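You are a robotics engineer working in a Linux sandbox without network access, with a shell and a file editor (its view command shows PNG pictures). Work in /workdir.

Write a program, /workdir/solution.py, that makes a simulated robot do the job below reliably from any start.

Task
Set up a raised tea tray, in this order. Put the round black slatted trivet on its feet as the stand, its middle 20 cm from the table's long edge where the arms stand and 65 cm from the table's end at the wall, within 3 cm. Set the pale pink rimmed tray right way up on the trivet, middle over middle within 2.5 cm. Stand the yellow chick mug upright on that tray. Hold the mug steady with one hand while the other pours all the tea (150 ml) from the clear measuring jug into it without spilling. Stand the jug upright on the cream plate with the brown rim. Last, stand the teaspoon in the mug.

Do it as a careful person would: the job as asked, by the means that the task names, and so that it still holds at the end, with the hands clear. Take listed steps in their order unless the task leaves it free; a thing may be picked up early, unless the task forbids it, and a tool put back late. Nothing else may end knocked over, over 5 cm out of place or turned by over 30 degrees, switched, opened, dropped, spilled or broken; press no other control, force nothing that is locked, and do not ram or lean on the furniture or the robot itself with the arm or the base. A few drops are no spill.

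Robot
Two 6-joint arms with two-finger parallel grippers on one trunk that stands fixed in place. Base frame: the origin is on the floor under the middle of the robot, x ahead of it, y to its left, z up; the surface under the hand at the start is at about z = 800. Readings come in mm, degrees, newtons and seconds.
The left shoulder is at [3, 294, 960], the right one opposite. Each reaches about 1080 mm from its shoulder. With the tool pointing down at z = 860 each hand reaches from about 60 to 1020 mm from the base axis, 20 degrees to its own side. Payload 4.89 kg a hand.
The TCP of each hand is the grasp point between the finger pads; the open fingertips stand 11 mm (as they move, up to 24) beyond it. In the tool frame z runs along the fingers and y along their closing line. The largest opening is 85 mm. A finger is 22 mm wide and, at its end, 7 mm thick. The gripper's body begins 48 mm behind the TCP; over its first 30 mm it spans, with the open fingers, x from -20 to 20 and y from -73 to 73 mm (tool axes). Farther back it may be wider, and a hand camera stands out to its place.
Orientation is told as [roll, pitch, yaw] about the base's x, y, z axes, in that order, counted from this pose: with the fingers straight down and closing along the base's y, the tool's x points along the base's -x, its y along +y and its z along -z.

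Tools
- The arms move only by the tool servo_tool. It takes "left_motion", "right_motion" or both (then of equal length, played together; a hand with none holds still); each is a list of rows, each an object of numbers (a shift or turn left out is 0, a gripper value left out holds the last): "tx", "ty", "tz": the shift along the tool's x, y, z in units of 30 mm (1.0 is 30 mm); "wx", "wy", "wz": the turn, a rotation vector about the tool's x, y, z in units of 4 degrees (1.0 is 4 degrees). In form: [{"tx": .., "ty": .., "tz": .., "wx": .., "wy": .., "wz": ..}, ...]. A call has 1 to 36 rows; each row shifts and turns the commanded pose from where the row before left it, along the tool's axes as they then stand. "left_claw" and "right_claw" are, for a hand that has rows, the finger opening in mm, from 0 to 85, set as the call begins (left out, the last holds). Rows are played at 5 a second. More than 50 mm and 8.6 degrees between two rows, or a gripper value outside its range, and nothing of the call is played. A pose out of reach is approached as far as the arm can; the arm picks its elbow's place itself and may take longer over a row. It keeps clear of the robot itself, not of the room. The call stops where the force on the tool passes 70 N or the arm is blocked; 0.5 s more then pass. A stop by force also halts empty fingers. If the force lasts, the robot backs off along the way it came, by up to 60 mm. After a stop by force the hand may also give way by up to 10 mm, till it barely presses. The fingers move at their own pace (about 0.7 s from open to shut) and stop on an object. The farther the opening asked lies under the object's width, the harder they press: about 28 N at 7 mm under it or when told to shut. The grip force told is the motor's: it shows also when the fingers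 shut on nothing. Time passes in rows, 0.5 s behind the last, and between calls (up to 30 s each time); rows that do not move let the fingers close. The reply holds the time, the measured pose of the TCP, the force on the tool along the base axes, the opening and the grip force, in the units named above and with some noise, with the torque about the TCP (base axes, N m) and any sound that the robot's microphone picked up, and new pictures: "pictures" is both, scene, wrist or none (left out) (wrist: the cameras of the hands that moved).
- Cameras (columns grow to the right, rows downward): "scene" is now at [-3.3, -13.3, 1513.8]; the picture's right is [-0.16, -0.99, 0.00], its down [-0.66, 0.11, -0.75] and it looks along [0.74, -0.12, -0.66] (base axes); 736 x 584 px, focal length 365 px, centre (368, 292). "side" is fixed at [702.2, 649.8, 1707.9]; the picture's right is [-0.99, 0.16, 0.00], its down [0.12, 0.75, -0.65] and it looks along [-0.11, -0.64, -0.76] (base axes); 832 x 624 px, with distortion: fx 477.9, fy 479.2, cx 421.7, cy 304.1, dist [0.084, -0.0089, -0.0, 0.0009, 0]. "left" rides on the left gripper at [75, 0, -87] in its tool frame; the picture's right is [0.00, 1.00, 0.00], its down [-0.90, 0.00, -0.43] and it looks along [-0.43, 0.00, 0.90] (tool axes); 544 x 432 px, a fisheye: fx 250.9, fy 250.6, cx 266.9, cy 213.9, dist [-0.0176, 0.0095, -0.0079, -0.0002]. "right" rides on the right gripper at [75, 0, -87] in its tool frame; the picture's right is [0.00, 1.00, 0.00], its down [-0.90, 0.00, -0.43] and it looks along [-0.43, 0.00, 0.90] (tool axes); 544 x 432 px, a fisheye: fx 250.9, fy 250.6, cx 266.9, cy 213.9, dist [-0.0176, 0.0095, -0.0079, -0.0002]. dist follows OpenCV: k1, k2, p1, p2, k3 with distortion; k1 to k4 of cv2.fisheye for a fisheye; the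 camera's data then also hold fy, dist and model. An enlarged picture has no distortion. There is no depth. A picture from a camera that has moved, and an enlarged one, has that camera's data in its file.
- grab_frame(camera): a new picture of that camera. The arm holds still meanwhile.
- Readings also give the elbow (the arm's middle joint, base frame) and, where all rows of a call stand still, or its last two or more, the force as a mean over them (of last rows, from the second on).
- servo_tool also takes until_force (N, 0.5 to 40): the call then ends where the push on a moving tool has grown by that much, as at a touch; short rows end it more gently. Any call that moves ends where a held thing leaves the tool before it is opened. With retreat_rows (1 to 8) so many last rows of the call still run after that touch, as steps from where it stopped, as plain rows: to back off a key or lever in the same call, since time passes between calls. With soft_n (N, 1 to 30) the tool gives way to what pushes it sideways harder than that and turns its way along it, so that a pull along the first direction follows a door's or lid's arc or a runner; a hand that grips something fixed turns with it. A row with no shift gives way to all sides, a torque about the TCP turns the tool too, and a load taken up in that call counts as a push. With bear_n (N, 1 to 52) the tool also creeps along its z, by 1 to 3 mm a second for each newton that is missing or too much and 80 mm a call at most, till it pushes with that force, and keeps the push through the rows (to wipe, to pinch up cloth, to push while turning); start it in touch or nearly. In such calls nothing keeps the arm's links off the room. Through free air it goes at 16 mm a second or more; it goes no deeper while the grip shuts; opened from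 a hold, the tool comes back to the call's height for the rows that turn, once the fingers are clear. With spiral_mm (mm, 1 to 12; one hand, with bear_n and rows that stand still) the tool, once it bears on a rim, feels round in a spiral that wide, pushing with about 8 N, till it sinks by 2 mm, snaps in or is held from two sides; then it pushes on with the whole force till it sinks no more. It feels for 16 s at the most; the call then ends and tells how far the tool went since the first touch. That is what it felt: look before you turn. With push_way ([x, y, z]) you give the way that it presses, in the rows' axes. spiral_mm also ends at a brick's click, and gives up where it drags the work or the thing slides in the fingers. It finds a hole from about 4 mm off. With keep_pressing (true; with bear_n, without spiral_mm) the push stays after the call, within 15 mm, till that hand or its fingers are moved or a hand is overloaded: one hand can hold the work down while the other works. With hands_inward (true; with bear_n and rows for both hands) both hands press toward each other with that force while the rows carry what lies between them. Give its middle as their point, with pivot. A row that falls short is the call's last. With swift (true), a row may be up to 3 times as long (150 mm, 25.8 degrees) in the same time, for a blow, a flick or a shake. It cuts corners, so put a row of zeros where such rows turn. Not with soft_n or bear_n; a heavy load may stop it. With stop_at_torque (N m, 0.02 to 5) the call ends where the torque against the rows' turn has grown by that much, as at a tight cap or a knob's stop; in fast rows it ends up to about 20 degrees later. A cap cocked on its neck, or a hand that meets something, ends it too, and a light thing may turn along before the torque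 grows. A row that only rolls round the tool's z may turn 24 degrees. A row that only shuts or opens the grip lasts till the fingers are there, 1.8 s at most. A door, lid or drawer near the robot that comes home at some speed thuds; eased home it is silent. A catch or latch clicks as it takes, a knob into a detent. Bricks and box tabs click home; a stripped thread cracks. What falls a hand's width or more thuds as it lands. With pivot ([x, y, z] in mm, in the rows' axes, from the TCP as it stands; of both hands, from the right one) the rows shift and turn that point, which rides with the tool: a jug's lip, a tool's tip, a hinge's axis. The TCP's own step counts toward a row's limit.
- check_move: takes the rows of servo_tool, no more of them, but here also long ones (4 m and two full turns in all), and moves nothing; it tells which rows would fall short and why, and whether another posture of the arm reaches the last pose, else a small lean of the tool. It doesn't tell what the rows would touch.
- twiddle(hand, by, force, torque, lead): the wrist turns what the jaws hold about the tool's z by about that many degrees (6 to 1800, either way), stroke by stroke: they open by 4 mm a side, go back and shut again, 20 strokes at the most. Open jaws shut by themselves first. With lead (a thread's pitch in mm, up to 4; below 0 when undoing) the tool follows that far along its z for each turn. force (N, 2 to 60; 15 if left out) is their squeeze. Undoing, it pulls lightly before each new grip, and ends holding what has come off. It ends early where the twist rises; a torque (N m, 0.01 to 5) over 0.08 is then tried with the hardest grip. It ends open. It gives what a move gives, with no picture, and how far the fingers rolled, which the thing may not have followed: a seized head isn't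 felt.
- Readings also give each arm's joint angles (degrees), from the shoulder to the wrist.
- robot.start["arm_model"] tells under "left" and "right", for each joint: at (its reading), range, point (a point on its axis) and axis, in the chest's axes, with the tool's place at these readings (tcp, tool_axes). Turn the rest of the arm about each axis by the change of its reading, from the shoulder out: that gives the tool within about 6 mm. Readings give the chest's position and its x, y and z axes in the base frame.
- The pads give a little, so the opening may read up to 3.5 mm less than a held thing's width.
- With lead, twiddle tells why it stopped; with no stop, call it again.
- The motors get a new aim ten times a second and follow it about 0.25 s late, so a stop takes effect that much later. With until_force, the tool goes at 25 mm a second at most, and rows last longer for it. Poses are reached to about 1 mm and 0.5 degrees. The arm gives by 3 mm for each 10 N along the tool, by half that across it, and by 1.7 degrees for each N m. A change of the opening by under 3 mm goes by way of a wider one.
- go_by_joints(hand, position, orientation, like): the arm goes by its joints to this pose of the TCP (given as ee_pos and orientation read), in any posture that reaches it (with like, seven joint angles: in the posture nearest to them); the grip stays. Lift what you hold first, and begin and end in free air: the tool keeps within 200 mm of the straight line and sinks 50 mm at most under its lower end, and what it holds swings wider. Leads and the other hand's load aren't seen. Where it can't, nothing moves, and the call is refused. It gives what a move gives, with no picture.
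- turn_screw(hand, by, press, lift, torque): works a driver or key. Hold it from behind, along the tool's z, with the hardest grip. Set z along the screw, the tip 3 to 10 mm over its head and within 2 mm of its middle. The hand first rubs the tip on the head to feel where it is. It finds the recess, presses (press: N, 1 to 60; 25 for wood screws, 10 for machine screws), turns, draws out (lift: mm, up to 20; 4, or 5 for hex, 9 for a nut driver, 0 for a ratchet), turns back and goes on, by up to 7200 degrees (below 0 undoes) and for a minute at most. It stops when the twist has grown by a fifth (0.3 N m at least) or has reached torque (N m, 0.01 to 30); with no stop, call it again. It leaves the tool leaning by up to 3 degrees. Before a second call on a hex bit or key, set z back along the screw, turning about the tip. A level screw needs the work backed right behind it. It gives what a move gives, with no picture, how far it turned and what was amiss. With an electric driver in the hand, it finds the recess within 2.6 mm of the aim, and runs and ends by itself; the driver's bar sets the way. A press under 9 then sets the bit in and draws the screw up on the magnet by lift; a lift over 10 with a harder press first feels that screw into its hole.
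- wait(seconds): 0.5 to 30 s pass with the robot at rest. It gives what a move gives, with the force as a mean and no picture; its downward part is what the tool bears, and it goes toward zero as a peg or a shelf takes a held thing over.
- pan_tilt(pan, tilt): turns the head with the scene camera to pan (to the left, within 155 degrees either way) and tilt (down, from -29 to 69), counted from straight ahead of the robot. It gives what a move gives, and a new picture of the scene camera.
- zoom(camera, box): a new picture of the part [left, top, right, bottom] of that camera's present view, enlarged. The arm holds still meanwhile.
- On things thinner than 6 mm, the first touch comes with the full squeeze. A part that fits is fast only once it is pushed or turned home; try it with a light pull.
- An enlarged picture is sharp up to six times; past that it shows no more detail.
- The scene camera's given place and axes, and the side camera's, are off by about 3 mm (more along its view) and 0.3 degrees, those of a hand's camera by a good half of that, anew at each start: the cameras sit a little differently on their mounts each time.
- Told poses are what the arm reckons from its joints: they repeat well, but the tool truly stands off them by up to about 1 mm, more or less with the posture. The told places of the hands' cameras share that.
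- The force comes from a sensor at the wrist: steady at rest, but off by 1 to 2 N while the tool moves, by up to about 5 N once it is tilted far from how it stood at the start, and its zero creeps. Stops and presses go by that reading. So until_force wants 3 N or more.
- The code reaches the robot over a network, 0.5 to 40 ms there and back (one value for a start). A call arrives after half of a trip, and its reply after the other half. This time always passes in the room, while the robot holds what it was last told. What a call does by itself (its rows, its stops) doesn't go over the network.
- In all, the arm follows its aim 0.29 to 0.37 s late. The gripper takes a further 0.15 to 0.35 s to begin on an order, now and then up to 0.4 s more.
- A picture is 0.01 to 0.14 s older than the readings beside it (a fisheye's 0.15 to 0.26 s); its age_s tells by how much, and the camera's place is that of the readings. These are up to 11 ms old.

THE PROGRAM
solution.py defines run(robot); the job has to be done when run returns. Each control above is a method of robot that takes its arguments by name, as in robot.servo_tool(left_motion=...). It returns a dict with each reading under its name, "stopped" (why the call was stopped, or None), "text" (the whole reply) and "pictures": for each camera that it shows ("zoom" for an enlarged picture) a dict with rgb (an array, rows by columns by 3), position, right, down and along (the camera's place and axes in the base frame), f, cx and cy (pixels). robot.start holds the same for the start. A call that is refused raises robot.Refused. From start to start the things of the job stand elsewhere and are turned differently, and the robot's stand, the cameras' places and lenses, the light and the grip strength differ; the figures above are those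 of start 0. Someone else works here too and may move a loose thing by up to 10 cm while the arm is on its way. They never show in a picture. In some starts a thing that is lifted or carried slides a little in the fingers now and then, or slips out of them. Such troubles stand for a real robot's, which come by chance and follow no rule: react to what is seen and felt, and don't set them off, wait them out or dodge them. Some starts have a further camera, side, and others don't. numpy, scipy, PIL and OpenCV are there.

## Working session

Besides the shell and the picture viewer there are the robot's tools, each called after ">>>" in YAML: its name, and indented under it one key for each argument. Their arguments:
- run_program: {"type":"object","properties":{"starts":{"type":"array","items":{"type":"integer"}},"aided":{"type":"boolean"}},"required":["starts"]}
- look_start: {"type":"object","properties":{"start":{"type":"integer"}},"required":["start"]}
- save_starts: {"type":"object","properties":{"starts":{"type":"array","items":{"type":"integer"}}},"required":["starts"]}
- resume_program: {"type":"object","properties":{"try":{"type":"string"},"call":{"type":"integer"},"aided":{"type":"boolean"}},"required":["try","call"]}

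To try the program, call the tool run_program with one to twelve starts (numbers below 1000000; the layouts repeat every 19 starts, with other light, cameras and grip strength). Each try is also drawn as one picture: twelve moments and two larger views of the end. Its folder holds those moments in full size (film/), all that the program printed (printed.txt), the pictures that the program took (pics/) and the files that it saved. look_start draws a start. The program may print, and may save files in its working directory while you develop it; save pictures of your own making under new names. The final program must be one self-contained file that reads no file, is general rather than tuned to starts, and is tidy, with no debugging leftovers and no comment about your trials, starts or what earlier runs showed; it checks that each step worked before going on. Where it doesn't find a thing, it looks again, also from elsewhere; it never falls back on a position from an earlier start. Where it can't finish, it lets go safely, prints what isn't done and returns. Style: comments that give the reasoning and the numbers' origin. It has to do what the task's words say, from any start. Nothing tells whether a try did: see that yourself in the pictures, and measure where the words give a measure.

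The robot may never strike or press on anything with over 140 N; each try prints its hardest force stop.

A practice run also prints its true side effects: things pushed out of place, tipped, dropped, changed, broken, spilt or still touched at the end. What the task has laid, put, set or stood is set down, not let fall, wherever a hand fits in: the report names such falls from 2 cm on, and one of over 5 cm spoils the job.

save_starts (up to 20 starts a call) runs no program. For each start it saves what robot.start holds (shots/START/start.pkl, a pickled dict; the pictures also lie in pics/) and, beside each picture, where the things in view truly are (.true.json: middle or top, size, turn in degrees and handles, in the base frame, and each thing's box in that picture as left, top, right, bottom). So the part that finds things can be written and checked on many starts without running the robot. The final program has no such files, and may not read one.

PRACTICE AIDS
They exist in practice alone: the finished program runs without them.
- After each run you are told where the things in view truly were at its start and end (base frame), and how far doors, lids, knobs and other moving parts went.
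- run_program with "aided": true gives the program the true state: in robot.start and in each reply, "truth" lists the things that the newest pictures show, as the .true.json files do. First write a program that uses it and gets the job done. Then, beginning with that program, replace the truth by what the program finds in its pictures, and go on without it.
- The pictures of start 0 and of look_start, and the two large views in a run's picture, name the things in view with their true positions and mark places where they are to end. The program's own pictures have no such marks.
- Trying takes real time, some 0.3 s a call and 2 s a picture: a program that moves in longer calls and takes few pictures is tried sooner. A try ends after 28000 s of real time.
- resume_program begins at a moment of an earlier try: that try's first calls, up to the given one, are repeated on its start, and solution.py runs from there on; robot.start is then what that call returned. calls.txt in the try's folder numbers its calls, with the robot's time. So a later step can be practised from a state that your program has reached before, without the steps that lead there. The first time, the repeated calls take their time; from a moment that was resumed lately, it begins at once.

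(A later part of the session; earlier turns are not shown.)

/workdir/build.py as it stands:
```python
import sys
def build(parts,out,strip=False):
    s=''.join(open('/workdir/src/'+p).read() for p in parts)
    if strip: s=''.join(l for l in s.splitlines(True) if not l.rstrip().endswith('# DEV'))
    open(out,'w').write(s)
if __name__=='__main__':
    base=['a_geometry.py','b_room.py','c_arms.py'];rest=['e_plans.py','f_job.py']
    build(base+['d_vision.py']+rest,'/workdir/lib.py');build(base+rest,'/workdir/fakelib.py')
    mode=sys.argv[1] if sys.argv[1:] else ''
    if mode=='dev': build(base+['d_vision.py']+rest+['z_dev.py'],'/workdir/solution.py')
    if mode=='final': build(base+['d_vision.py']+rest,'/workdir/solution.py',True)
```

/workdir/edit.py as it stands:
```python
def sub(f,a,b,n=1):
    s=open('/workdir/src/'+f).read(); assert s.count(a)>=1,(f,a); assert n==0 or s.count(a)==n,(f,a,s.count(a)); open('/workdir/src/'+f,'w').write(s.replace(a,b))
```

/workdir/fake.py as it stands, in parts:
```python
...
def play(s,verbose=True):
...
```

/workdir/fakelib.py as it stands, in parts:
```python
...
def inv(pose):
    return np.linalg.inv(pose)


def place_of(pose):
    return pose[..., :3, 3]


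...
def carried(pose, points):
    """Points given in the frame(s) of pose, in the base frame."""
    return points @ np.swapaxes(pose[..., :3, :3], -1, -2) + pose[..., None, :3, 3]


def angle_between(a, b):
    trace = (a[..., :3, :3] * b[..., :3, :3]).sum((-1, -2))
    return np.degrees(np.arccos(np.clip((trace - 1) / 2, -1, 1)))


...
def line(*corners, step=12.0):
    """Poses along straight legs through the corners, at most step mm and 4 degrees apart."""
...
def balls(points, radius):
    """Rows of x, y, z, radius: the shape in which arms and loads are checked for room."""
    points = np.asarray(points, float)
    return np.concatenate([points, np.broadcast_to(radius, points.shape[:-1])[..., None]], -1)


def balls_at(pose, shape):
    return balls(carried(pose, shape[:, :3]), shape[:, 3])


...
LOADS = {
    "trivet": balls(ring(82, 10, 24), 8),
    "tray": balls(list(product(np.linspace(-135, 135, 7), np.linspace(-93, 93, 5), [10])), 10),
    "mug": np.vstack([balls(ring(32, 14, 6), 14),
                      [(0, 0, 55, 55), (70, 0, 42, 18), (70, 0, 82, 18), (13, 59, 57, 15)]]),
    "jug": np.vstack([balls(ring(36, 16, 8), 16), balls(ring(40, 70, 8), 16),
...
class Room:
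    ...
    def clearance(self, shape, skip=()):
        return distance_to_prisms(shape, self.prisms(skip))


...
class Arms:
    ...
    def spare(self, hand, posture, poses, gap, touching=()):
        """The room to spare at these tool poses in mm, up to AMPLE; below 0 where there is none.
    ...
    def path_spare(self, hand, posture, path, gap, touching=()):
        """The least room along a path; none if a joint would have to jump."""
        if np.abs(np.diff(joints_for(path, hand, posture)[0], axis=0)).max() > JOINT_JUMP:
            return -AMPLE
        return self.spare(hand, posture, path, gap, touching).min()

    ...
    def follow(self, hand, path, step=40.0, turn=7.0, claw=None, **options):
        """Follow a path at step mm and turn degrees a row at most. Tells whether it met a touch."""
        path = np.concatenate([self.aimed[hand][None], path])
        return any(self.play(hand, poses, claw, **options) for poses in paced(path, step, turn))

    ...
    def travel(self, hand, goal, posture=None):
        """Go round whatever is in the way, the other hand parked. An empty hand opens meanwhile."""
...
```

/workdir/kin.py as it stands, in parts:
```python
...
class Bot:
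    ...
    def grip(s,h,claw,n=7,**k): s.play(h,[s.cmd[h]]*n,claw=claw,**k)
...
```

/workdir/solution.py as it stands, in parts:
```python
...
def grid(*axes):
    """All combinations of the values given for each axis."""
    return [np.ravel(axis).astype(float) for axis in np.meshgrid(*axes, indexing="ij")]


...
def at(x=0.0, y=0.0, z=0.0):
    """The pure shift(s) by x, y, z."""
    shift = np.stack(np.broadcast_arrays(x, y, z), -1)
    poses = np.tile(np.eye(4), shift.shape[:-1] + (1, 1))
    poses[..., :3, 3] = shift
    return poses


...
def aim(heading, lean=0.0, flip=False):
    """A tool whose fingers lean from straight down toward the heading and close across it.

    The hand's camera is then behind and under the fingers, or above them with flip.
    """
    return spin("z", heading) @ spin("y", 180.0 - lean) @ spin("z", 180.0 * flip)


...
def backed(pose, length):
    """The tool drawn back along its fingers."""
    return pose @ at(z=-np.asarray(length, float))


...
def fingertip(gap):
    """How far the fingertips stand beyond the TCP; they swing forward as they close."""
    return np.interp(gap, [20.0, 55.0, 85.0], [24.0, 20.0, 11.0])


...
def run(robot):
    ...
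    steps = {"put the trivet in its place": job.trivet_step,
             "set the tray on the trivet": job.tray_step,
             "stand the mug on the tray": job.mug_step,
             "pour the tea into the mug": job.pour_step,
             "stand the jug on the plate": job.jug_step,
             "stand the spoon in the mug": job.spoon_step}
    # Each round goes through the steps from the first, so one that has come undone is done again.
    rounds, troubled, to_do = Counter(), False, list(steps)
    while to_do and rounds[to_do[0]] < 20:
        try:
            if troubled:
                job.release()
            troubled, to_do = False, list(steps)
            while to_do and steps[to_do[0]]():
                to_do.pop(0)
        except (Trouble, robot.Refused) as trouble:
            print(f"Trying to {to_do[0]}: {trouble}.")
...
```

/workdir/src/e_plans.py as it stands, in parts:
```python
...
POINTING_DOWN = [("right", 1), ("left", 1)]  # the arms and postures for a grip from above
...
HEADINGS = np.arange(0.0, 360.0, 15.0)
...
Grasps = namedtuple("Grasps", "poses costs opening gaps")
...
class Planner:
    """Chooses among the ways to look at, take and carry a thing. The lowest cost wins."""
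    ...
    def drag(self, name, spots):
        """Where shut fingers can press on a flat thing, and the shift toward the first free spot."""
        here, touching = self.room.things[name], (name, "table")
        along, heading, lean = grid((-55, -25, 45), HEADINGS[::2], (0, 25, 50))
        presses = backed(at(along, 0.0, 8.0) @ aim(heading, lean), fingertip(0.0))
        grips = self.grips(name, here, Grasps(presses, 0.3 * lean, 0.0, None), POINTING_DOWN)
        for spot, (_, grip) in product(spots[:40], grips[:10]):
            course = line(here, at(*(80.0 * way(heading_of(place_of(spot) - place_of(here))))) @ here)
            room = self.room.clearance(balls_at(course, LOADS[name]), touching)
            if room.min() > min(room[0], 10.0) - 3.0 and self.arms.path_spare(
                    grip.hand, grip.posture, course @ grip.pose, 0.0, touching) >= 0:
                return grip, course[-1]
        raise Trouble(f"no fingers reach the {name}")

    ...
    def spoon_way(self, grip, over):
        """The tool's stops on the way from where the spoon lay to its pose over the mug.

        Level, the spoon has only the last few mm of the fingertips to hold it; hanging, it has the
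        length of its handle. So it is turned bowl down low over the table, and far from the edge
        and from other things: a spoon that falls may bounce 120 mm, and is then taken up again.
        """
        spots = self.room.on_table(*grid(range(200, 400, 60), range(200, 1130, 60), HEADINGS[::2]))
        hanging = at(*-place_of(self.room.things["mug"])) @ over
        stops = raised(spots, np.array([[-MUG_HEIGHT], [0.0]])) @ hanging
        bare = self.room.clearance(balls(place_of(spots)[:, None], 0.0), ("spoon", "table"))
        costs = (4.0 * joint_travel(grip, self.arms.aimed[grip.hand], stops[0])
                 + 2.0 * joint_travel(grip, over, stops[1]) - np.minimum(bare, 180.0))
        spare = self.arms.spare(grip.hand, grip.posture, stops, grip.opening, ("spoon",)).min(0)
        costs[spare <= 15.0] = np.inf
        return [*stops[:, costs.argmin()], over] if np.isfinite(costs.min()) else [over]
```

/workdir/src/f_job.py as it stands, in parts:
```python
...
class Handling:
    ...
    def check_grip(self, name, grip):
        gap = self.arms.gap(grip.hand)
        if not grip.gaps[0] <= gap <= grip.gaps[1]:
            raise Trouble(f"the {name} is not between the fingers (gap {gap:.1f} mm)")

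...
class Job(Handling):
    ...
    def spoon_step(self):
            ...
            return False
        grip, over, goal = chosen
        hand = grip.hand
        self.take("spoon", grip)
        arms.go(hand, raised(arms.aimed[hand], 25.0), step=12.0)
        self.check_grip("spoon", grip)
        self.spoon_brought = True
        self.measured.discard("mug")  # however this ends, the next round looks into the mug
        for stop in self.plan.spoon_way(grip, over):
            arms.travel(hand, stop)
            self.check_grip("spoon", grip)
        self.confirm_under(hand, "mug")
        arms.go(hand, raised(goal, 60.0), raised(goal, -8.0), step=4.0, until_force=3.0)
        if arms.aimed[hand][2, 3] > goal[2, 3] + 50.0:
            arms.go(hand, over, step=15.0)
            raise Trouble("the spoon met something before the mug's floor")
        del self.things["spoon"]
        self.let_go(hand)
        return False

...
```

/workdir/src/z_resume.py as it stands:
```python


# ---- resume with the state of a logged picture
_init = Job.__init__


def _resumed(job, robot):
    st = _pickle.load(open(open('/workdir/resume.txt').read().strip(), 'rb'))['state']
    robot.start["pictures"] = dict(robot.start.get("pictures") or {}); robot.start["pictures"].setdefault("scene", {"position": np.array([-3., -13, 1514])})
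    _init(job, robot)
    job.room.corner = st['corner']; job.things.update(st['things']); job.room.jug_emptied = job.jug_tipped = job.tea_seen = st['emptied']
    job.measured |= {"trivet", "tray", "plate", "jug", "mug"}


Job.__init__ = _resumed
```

```bash
cd /workdir; echo /workdir/runs/030_start176/p208_right.pkl > resume.txt
```

```text
(no output)
```

>>> resume_program:
  try: "runs/030_start176"
  call: 207
  aided: true

```text
start 176: the program ran to its end; ended at 839 s after 147 calls; force stops 0; side effects: none; picture: runs/033_start176/film.png
truly, at the start (base frame, mm): trivet middle [647.0, 309.0, 809.0], turned 101.0 degrees; back table top [790.0, 134.0, 800.0], turned 90.0 degrees; small tray middle [667.0, -268.0, 810.0], turned 90.0 degrees; chick mug middle [908.0, -332.0, 857.0], turned 45.0 degrees; measuring jug middle [908.0, 55.0, 872.0], turned 64.0 degrees; side plate middle [932.0, 305.0, 809.0], turned -123.0 degrees; teaspoon middle [908.0, -161.0, 807.0], turned 22.0 degrees; lamp head middle [1002.0, -452.0, 1135.0], turned to -0.4 degrees (shut -30.0, open 50.0)
truly, at the end (base frame, mm): trivet middle [675.0, 25.0, 809.0], turned 99.0 degrees; back table top [790.0, 134.0, 800.0], turned 90.0 degrees; small tray middle [675.0, 29.0, 828.0], turned 90.0 degrees; chick mug middle [673.0, 6.0, 878.0], turned -30.0 degrees; measuring jug middle [936.0, 319.0, 877.0], turned 77.0 degrees; side plate middle [932.0, 305.0, 809.0], turned -123.0 degrees; teaspoon middle [664.0, 38.0, 892.0], turned -64.0 degrees
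truly, parts that move: lamp head turns from -30 (shut) to 50 (open) degrees: -0.4 at the start, -0.4 to -0.4 on the way, -0.4 at the end; thermometer button slides from 0 (shut) to 2 (open) mm: -0 at the start, -0 to -0 on the way, -0 at the end
Trying to stand the spoon in the mug: the spoon is no longer seen where it was.
All steps are done.
calls 147 clock 838.5 cpu 32.0
```

```bash
cd /workdir; grep -E "drag|teaspoon|locate spoon|recheck spoon" runs/033_start176/log.txt | sed -E 's/ M\[[^]]*\]//' | cut -c1-190 | head -70
```

```text
        teaspoon ([739.0, -136.0, 807.0], 1.0, 5, [799.0, 815.0])
      ## locate spoon 0.59 at [738.9, -139.0, 800.0] yaw 1.5 err 3.0 mm 0.5 deg
      ## locate spoon 0.62 at [739.0, -137.6, 800.0] yaw 0.7 err 1.6 mm -0.2 deg
  5  474.7 spoon>drag>travel r n10 [684.2, -148.5, 898.6] [0.0, -25.1, 90.9] F[-0.1, 1.2, 1.2] gap 85.1 0.0
  6  478.1 spoon>drag>set_fingers r n8 [684.3, -148.6, 898.5] [0.0, -25.1, 90.9] F[0.5, 0.9, 1.0] gap 0.0 20.1
  7  483.1 spoon>drag>feel r n23 [684.7, -149.1, 826.0] [0.1, -25.1, 90.8] F[0.3, 1.3, 1.7] gap 0.0 20.3 STOP stopped in row 22 (right hand): touch
  8  487.5 spoon>drag r n19 [702.2, -228.2, 825.9] [0.1, -25.2, 90.8] F[-0.5, 2.9, 4.9] gap 0.0 20.8
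  9  489.5 spoon>drag r n7 [702.2, -228.3, 895.1] [0.0, -25.1, 90.8] F[0.3, 0.7, 1.0] gap 0.0 19.6
      ## locate spoon 0.42 at [739.7, -135.1, 800.0] yaw -1.5 err 1.1 mm -2.5 deg
      ## locate spoon 0.63 at [739.1, -136.4, 800.0] yaw 1.1 err 0.4 mm 0.1 deg
 14  498.4 spoon>drag>travel r n10 [684.6, -147.2, 899.0] [-0.1, -25.0, 91.2] F[0.9, 1.1, 1.0] gap 85.1 0.1
 15  501.4 spoon>drag>set_fingers r n8 [684.7, -147.2, 898.9] [-0.1, -25.0, 91.2] F[0.7, 0.8, 1.4] gap 0.0 18.5
 16  506.3 spoon>drag>feel r n23 [684.4, -148.2, 825.9] [-0.1, -25.0, 91.2] F[-0.1, 0.7, 2.1] gap 0.0 18.3 STOP stopped in row 22 (right hand): touch
 17  510.8 spoon>drag r n19 [701.5, -226.8, 825.9] [0.0, -25.0, 91.2] F[-0.1, 1.1, 2.1] gap 0.0 17.8
 18  512.8 spoon>drag r n7 [701.5, -226.6, 895.8] [-0.1, -25.0, 91.2] F[0.2, 0.8, 1.3] gap 0.0 18.3
      ## locate spoon 0.51 at [740.2, -135.1, 800.0] yaw -1.1 err 1.5 mm -2.1 deg
      ## locate spoon 0.60 at [738.5, -136.5, 800.0] yaw 1.1 err 0.7 mm 0.1 deg
 23  521.9 spoon>drag>travel r n10 [683.1, -147.7, 899.7] [0.1, -25.2, 90.9] F[0.2, 1.0, 1.4] gap 85.1 0.1
 24  525.1 spoon>drag>set_fingers r n8 [683.2, -147.8, 899.6] [0.1, -25.2, 90.8] F[0.4, 1.3, 1.3] gap 0.0 19.6
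 25  530.0 spoon>drag>feel r n23 [684.0, -148.9, 825.9] [0.1, -25.2, 90.8] F[0.4, 1.3, 1.6] gap 0.0 20.2 STOP stopped in row 22 (right hand): touch
 26  534.5 spoon>drag r n19 [701.6, -227.3, 826.0] [0.1, -25.2, 90.8] F[-0.1, 0.7, 1.3] gap 0.0 20.0
 27  536.5 spoon>drag r n7 [701.5, -227.5, 895.9] [0.1, -25.2, 90.8] F[0.8, 0.6, 0.6] gap 0.0 20.3
      ## locate spoon 0.44 at [740.0, -133.4, 800.0] yaw -4.5 err 2.8 mm -5.5 deg
      ## locate spoon 0.60 at [738.7, -137.2, 800.0] yaw 1.5 err 1.2 mm 0.5 deg
 32  545.3 spoon>drag>travel r n10 [684.2, -149.2, 899.3] [-0.1, -25.0, 91.5] F[0.2, 1.4, 0.8] gap 85.1 0.2
 33  548.5 spoon>drag>set_fingers r n8 [684.4, -149.1, 899.5] [-0.1, -25.0, 91.5] F[0.1, 1.2, 0.8] gap 0.0 19.9
 34  553.4 spoon>drag>feel r n23 [684.5, -150.0, 826.2] [0.0, -25.0, 91.5] F[0.5, 0.7, 1.7] gap 0.0 19.3 STOP stopped in row 22 (right hand): touch
 35  557.8 spoon>drag r n19 [701.8, -227.7, 826.2] [-0.1, -25.1, 91.5] F[-0.5, 3.0, 5.0] gap 0.0 19.7
 36  559.9 spoon>drag r n7 [701.4, -228.0, 895.5] [-0.1, -25.0, 91.5] F[0.9, 0.7, 0.4] gap 0.0 20.3
      ## locate spoon 0.45 at [740.5, -135.8, 800.0] yaw -1.1 err 1.6 mm -2.1 deg
      ## locate spoon 0.62 at [739.1, -136.8, 800.0] yaw 1.1 err 0.8 mm 0.1 deg
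 41  568.8 spoon>drag>travel r n10 [683.7, -148.6, 898.8] [0.1, -24.7, 91.2] F[0.2, 0.6, 0.9] gap 85.1 0.0
 42  572.0 spoon>drag>set_fingers r n8 [683.8, -148.6, 898.8] [0.1, -24.7, 91.2] F[0.5, 1.1, 1.4] gap 0.0 19.9
 43  576.9 spoon>drag>feel r n23 [684.0, -149.3, 826.1] [0.2, -24.7, 91.2] F[0.6, 1.0, 2.6] gap 0.0 20.2 STOP stopped in row 22 (right hand): touch
 44  581.3 spoon>drag r n19 [701.0, -227.4, 826.1] [0.1, -24.8, 91.2] F[0.6, 3.7, 4.3] gap 0.0 20.2
 45  583.3 spoon>drag r n7 [700.4, -227.6, 895.0] [0.1, -24.7, 91.2] F[0.5, 1.5, 0.5] gap 0.0 19.7
      ## locate spoon 0.48 at [740.9, -136.1, 800.0] yaw -0.7 err 1.9 mm -1.8 deg
      ## locate spoon 0.61 at [740.7, -136.6, 800.0] yaw 1.5 err 1.8 mm 0.5 deg
 50  592.1 spoon>drag>travel r n10 [686.4, -148.1, 898.7] [-0.1, -24.9, 91.5] F[0.8, 0.5, 0.8] gap 85.1 0.1
 51  595.3 spoon>drag>set_fingers r n8 [686.4, -148.3, 899.1] [-0.1, -24.9, 91.6] F[0.4, 0.7, 1.0] gap 0.0 18.4
 52  600.2 spoon>drag>feel r n23 [686.0, -149.3, 826.0] [0.0, -24.9, 91.5] F[1.0, 0.8, 2.1] gap 0.0 18.5 STOP stopped in row 22 (right hand): touch
 53  604.6 spoon>drag r n19 [703.6, -227.3, 826.1] [-0.1, -25.0, 91.6] F[0.3, 2.8, 4.5] gap 0.0 18.2
 54  606.6 spoon>drag r n7 [703.4, -227.8, 895.3] [-0.1, -24.9, 91.6] F[1.0, 0.6, 0.6] gap 0.0 18.2
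      ## locate spoon 0.48 at [740.0, -135.1, 800.0] yaw -0.8 err 1.4 mm -1.8 deg
      ## locate spoon 0.59 at [739.5, -137.6, 800.0] yaw 1.5 err 1.7 mm 0.5 deg
 59  615.7 spoon>drag>travel r n10 [684.7, -149.6, 898.8] [-0.3, -24.9, 91.4] F[0.4, 0.7, 1.2] gap 84.7 0.0
 60  618.9 spoon>drag>set_fingers r n8 [684.7, -149.6, 898.8] [-0.3, -24.9, 91.4] F[0.6, 1.0, 1.1] gap 0.0 20.5
 61  623.8 spoon>drag>feel r n23 [685.0, -150.3, 826.0] [-0.2, -25.0, 91.4] F[0.8, 1.0, 2.2] gap 0.0 20.0 STOP stopped in row 22 (right hand): touch
 62  628.2 spoon>drag r n19 [701.8, -228.4, 825.9] [-0.2, -25.0, 91.4] F[-1.0, 3.0, 4.9] gap 0.0 20.8
 63  630.2 spoon>drag r n7 [701.4, -228.8, 895.7] [-0.3, -24.9, 91.4] F[0.8, 0.8, 0.8] gap 0.0 20.1
      ## locate spoon 0.43 at [739.9, -135.8, 800.0] yaw -1.1 err 0.9 mm -2.1 deg
      ## locate spoon 0.60 at [739.0, -137.2, 800.0] yaw 1.9 err 1.2 mm 0.9 deg
 68  639.0 spoon>drag>travel r n9 [684.2, -149.6, 899.9] [-0.1, -24.9, 92.2] F[0.2, 0.7, 0.3] gap 85.1 0.0
 69  642.2 spoon>drag>set_fingers r n8 [684.3, -149.3, 899.0] [-0.1, -24.9, 92.2] F[0.6, 1.0, 0.8] gap 0.0 18.1
 70  647.1 spoon>drag>feel r n23 [684.4, -150.6, 826.1] [0.0, -24.9, 92.2] F[0.6, 0.7, 1.9] gap 0.0 17.6 STOP stopped in row 22 (right hand): touch
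 71  651.5 spoon>drag r n19 [702.0, -228.4, 826.0] [0.0, -24.9, 92.1] F[0.8, 1.2, 0.9] gap 0.0 17.6
 72  653.6 spoon>drag r n7 [702.1, -228.5, 895.5] [-0.1, -24.9, 92.2] F[0.7, 0.3, 0.3] gap 0.0 17.9
      ## locate spoon 0.48 at [739.5, -134.2, 800.0] yaw -3.4 err 1.9 mm -4.4 deg
      ## locate spoon 0.60 at [739.6, -136.2, 800.0] yaw 1.1 err 0.7 mm 0.1 deg
 77  662.3 spoon>drag>travel r n10 [685.5, -147.5, 899.0] [0.1, -25.1, 90.9] F[0.8, 0.9, 0.6] gap 84.7 0.1
 78  665.5 spoon>drag>set_fingers r n8 [685.1, -147.3, 899.4] [0.2, -25.2, 90.9] F[0.8, 0.5, 0.6] gap 0.0 18.3
 79  670.4 spoon>drag>feel r n23 [685.1, -148.1, 826.3] [0.2, -25.2, 90.9] F[0.2, 0.9, 2.0] gap 0.0 17.7 STOP stopped in row 22 (right hand): touch
 80  674.9 spoon>drag r n19 [701.7, -227.3, 826.1] [0.2, -25.3, 90.9] F[-0.5, 3.1, 4.3] gap 0.0 18.6
 81  676.9 spoon>drag r n7 [701.9, -227.1, 895.5] [0.2, -25.2, 90.9] F[0.3, 0.6, 0.3] gap 0.0 18.0
      ## locate spoon 0.48 at [739.2, -135.0, 800.0] yaw -1.1 err 1.0 mm -2.1 deg
      ## locate spoon 0.61 at [738.7, -137.4, 800.0] yaw 0.8 err 1.4 mm -0.2 deg
 86  685.9 spoon>drag>travel r n10 [684.0, -147.4, 898.3] [-0.3, -24.9, 90.7] F[0.7, 1.1, 0.7] gap 84.7 0.1
 87  689.1 spoon>drag>set_fingers r n8 [684.1, -147.4, 898.4] [-0.3, -24.9, 90.8] F[0.7, 0.7, 0.8] gap 0.0 20.8
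 88  694.0 spoon>drag>feel r n23 [684.9, -148.8, 826.0] [-0.3, -24.9, 90.8] F[0.5, 0.3, 1.2] gap 0.0 19.6 STOP stopped in row 22 (right hand): touch
 89  698.4 spoon>drag r n19 [701.9, -227.1, 826.0] [-0.2, -25.0, 90.7] F[0.0, 3.0, 4.7] gap 0.0 20.1
```

```bash
cd /workdir; cat > e1.py <<'EOF'
from edit import sub
sub('e_plans.py','''        along, heading, lean = grid((-55, -25, 45), HEADINGS[::2], (0, 25, 50))
        presses = backed(at(along, 0.0, 8.0) @ aim(heading, lean), fingertip(0.0))
        grips = self.grips(name, here, Grasps(presses, 0.3 * lean, 0.0, None), POINTING_DOWN)
''','''        along, heading, lean = grid((45, -20, -50), HEADINGS[::2], (-45, -20, 20, 45))
        presses = at(along, 0.0, 6.0) @ aim(heading, lean) @ at(-11.0 * np.sign(lean), 0.0, -fingertip(0.0))
        grips = self.grips(name, here, Grasps(presses, -0.2 * along, 0.0, None), POINTING_DOWN)
''')
EOF
python e1.py; python build.py dev; cat src/z_resume.py >> solution.py; sed -i 's/rounds\[to_do\[0\]\] < 20/rounds[to_do[0]] < 5/' solution.py
```

```text
(no output)
```

>>> resume_program:
  try: "runs/030_start176"
  call: 207
  aided: true

```text
start 176: the program ran to its end; ended at 577 s after 48 calls; force stops 0; side effects: none; picture: runs/034_start176/film.png
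truly, at the start (base frame, mm): trivet middle [647.0, 309.0, 809.0], turned 101.0 degrees; back table top [790.0, 134.0, 800.0], turned 90.0 degrees; small tray middle [667.0, -268.0, 810.0], turned 90.0 degrees; chick mug middle [908.0, -332.0, 857.0], turned 45.0 degrees; measuring jug middle [908.0, 55.0, 872.0], turned 64.0 degrees; side plate middle [932.0, 305.0, 809.0], turned -123.0 degrees; teaspoon middle [908.0, -161.0, 807.0], turned 22.0 degrees; lamp head middle [1002.0, -452.0, 1135.0], turned to -0.4 degrees (shut -30.0, open 50.0)
truly, at the end (base frame, mm): back table top [790.0, 134.0, 800.0], turned 90.0 degrees; small tray middle [675.0, 29.0, 828.0], turned 90.0 degrees; chick mug middle [673.0, 6.0, 878.0], turned -30.0 degrees; measuring jug middle [936.0, 319.0, 877.0], turned 77.0 degrees; side plate middle [932.0, 305.0, 809.0], turned -123.0 degrees; teaspoon middle [669.0, 40.0, 892.0], turned -70.0 degrees
truly, parts that move: lamp head turns from -30 (shut) to 50 (open) degrees: -0.4 at the start, -0.4 to -0.4 on the way, -0.4 at the end
Trying to stand the spoon in the mug: the spoon is no longer seen where it was.
All steps are done.
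calls 48 clock 577.0 cpu 8.5
```

```bash
cd /workdir; grep -E "drag(>feel)? |teaspoon|locate spoon" runs/034_start176/log.txt | sed -E 's/ M\[[^]]*\]//' | cut -c1-160 | head -30
```

```text
        teaspoon ([739.0, -136.0, 807.0], 1.0, 5, [799.0, 815.0])
      ## locate spoon 0.59 at [738.7, -139.0, 800.0] yaw 1.5 err 3.0 mm 0.5 deg
      ## locate spoon 0.63 at [739.1, -137.8, 800.0] yaw 0.8 err 1.8 mm -0.2 deg
  7  481.6 spoon>drag>feel r n23 [785.9, -139.5, 830.5] [-0.1, 19.7, 120.5] F[-0.5, 1.2, 2.0] gap 0.0 19.7 STOP stopped in row 21 (right hand): touch
        teaspoon ([739.0, -137.0, 809.0], 2.0, 11, [796.0, 822.0])
  8  486.0 spoon>drag r n19 [803.6, -216.4, 827.9] [-0.1, 19.6, 120.5] F[-1.5, 2.7, 4.3] gap 0.0 15.7
        teaspoon ([756.0, -207.0, 813.0], 0.0, 42, [792.0, 834.0])
  9  488.0 spoon>drag r n7 [803.6, -216.4, 896.9] [-0.2, 19.7, 120.5] F[-0.9, 1.2, 1.1] gap 0.0 19.0
        teaspoon ([755.0, -205.0, 807.0], 0.0, 18, [796.0, 819.0])
      ## locate spoon 0.67 at [756.2, -206.6, 800.0] yaw -0.8 err 2.0 mm -0.8 deg
      ## locate spoon 0.60 at [755.0, -203.2, 800.0] yaw -0.8 err 1.8 mm -0.8 deg
        teaspoon ([755.0, -203.0, 807.0], 2.0, 15, [796.0, 818.0])
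        teaspoon ([755.0, -203.0, 825.0], 2.0, 15, [814.0, 836.0])
        teaspoon ([755.0, -203.0, 850.0], 2.0, 15, [839.0, 861.0])
        teaspoon ([678.0, -412.0, 911.0], -127.0, 96, [841.0, 981.0])
        teaspoon ([678.0, -412.0, 1025.0], -128.0, 96, [955.0, 1095.0])
        teaspoon ([617.0, -184.0, 970.0], -8.0, 62, [904.0, 1037.0])
        teaspoon ([677.0, 9.0, 1046.0], 83.0, 96, [975.0, 1116.0])
        teaspoon ([677.0, 9.0, 1046.0], 83.0, 96, [976.0, 1116.0])
        teaspoon ([672.0, 27.0, 966.0], -63.0, 81, [895.0, 1037.0])
        teaspoon ([672.0, 30.0, 901.0], -65.0, 79, [830.0, 971.0])
        teaspoon ([670.0, 39.0, 893.0], -71.0, 72, [824.0, 962.0])
        teaspoon ([669.0, 40.0, 892.0], -70.0, 70, [823.0, 961.0])
```

```bash
cd /workdir; grep -E "^ *(3[0-9]|4[0-8]) " runs/034_start176/log.txt | sed -E 's/ F\[.*M\[[^]]*\]//' | cut -c1-130
```

```text
 30  527.1 spoon>take>close_on>feel r n7 [728.8, -203.8, 825.6] [-0.1, -30.2, -0.4] gap 27.7 0.1 STOP stopped in row 6 (right hand
 31  528.4 spoon>take>close_on r n3 [728.8, -203.8, 825.6] [-0.2, -30.2, -0.3] gap 27.7 0.1
 32  531.0 spoon>take>close_on>set_fingers r n8 [728.7, -203.5, 826.1] [-0.2, -30.2, -0.4] gap 7.6 24.6
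 33  532.8 spoon>take r n6 [728.7, -203.6, 844.2] [-0.2, -30.1, -0.3] gap 7.6 24.7
 34  534.5 spoon r n5 [728.7, -203.3, 869.0] [-0.2, -30.1, -0.3] gap 7.6 24.7
 35  541.7 spoon>travel r n33 [684.1, -391.6, 935.4] [0.4, 65.0, 75.4] gap 7.6 24.6
 36  543.8 spoon>travel r n7 [684.3, -391.4, 1049.5] [0.4, 65.0, 75.4] gap 7.6 24.9
 37  548.6 spoon>travel r n21 [621.0, -184.9, 1002.5] [-1.7, 30.6, -11.1] gap 7.6 24.9
 38  553.4 spoon>travel r n21 [682.2, -11.9, 1069.8] [-0.1, 65.1, -75.1] gap 7.6 24.9
 39  553.4 spoon>confirm_under>from_hand
 40  554.7 spoon>confirm_under>from_head
 41  554.7 spoon>confirm_under>from_head
 42  560.6 spoon r n22 [675.0, 13.1, 995.5] [-0.3, 50.0, -75.2] gap 7.6 24.6
 43  565.1 spoon r n22 [674.8, 16.8, 930.2] [-0.4, 47.7, -75.2] gap 7.6 24.9 STOP stopped in row 20 (right hand): touch
 44  567.9 spoon>let_go>set_fingers r n8 [675.0, 15.9, 931.9] [-0.4, 47.5, -75.2] gap 27.4 0.0
 45  570.0 spoon>let_go r n7 [688.1, -34.0, 977.4] [-0.4, 47.7, -75.3] gap 28.1 0.0
 46  572.3 mug>measure>look_down>travel r n8 [695.6, -20.3, 1031.5] [0.3, 15.7, -60.2] gap 85.1 0.0
 47  572.3 mug>measure>look_down>from_hand
 48  577.0 clear_view>park>travel r n18 [298.3, -350.9, 1268.6] [0.1, -0.2, -0.3] gap 85.1 0.0
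```

```bash
cd /workdir; cat > e1.py <<'EOF'
from edit import sub
sub('e_plans.py','''        spare = self.arms.spare(grip.hand, grip.posture, stops, grip.opening, ("spoon",)).min(0)
        costs[spare <= 15.0] = np.inf
        return [*stops[:, costs.argmin()], over] if np.isfinite(costs.min()) else [over]
''','''        arm, touching = (grip.hand, grip.posture), ("spoon",)
        free = np.flatnonzero(self.arms.spare(*arm, stops, grip.opening, touching).min(0) > 15.0)
        for i in free[np.argsort(costs[free])][:40]:
            path = line(*stops[:, i], over)
            room = self.room.clearance(balls_at(path @ inv(grip.pose), LOADS["spoon"]), touching)
            if room.min() > 20.0 and self.arms.path_spare(*arm, path, grip.opening, touching) >= 0:
                return path
        return over[None]
''')
sub('e_plans.py','''"""The tool's stops on the way from where the spoon lay to its pose over the mug.
''','''"""The tool's path from a spot where the spoon is turned to its pose over the mug.
''')
sub('f_job.py','''        for stop in self.plan.spoon_way(grip, over):
            arms.travel(hand, stop)
            self.check_grip("spoon", grip)
''','''        path = self.plan.spoon_way(grip, over)
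        arms.travel(hand, path[0])
        self.check_grip("spoon", grip)
        arms.follow(hand, path, step=25.0, turn=5.0)
        self.check_grip("spoon", grip)
''')
EOF
python e1.py; python build.py dev; cat > t47.py <<'EOF'
import sys
from fake import *
orig=L.Planner.spoon_way
def way_(s,grip,over):
    r=orig(s,grip,over)
    c=s.room.corner
    sp=carried(inv(c),place_of(s.room.things['spoon'])[None])[0]
    txt=f"   spoon at {np.round(sp[:2])} "
    if len(r)>1:
        P=r[0]@inv(grip.pose);tipp=carried(P,np.array([[70.,0,8]]))[0];p=carried(inv(c),tipp[None])[0]
        bare=s.room.clearance(balls(np.array([[tipp[0],tipp[1],800.]]),0.),('spoon','table'))
        txt+=f"turn at {np.round(p)} bare {bare:.0f} turn1 {angle_between(s.arms.aimed[grip.hand],r[0]):.0f} turn2 {angle_between(r[0],r[-1]):.0f}"
    else: txt+='NO TURN SPOT'
    print(txt,'tool tilt',int(np.degrees(np.arccos(-over[2,2]))),end=' ');return r
L.Planner.spoon_way=way_
for s in range(int(sys.argv[1]),int(sys.argv[2])): play(s)
EOF
(python t47.py 0 10 > f1.txt & python t47.py 10 19 > f2.txt; wait); grep -h spoon f1.txt f2.txt | grep "spoon at" | cut -c1-120; (python t47.py 1000 1030 > f1.txt & python t47.py 1030 1060 > f2.txt; wait); cat f1.txt f2.txt | grep -c "All steps"; grep -h -E "NO TURN|Not done" f1.txt f2.txt | cut -c1-110
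```

```text
   spoon at [410. 560.] turn at [371. 265.  39.] bare 226 turn1 108 turn2 30 tool tilt 45 All steps are done.
   spoon at [350. 320.] turn at [371. 315.  39.] bare 203 turn1 108 turn2 0 tool tilt 45 All steps are done.
   spoon at [277. 436.] turn at [191. 315.  39.] bare 191 turn1 141 turn2 60 tool tilt 54 All steps are done.
   spoon at [414. 502.] turn at [197. 330.  39.] bare 176 turn1 117 turn2 30 tool tilt 65 All steps are done.
   spoon at [402. 300.] turn at [370. 260.  39.] bare 224 turn1 120 turn2 60 tool tilt 54 All steps are done.
   spoon at [428. 469.] turn at [197. 330.  39.] bare 176 turn1 119 turn2 30 tool tilt 54 All steps are done.
   spoon at [475. 282.] turn at [209. 325.  39.] bare 181 turn1 163 turn2 120 tool tilt 54 All steps are done.
   spoon at [350. 380.] turn at [191. 255.  39.] bare 251 turn1 95 turn2 60 tool tilt 65 All steps are done.
   spoon at [170. 320.] turn at [195. 329.  39.] bare 177 turn1 99 turn2 30 tool tilt 65 All steps are done.
   spoon at [474. 369.] turn at [197. 330.  39.] bare 176 turn1 120 turn2 30 tool tilt 54 All steps are done.
   spoon at [410. 500.] turn at [371. 265.  39.] bare 226 turn1 108 turn2 30 tool tilt 54 All steps are done.
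   spoon at [290. 320.] turn at [375. 329.  39.] bare 193 turn1 108 turn2 30 tool tilt 65 All steps are done.
   spoon at [410. 500.] turn at [310. 323.  39.] bare 183 turn1 115 turn2 30 tool tilt 45 All steps are done.
   spoon at [344. 390.] turn at [370. 317.  39.] bare 200 turn1 118 turn2 30 tool tilt 54 All steps are done.
   spoon at [470. 440.] turn at [311. 315.  39.] bare 208 turn1 123 turn2 30 tool tilt 65 All steps are done.
   spoon at [410. 320.] turn at [370. 317.  39.] bare 199 turn1 103 turn2 60 tool tilt 65 All steps are done.
   spoon at [290. 320.] turn at [197. 330.  39.] bare 176 turn1 115 turn2 30 tool tilt 65 All steps are done.
   spoon at [514. 506.] turn at [195. 329.  39.] bare 177 turn1 111 turn2 30 tool tilt 45 All steps are done.
   spoon at [410. 500.] turn at [370. 323.  39.] bare 195 turn1 115 turn2 30 tool tilt 45 All steps are done.
60
```

```bash
cd /workdir; python build.py dev; cat src/z_fault2.py >> solution.py; sed -i 's/rounds\[to_do\[0\]\] < 20/rounds[to_do[0]] < 16/' solution.py
```

```text
(no output)
```

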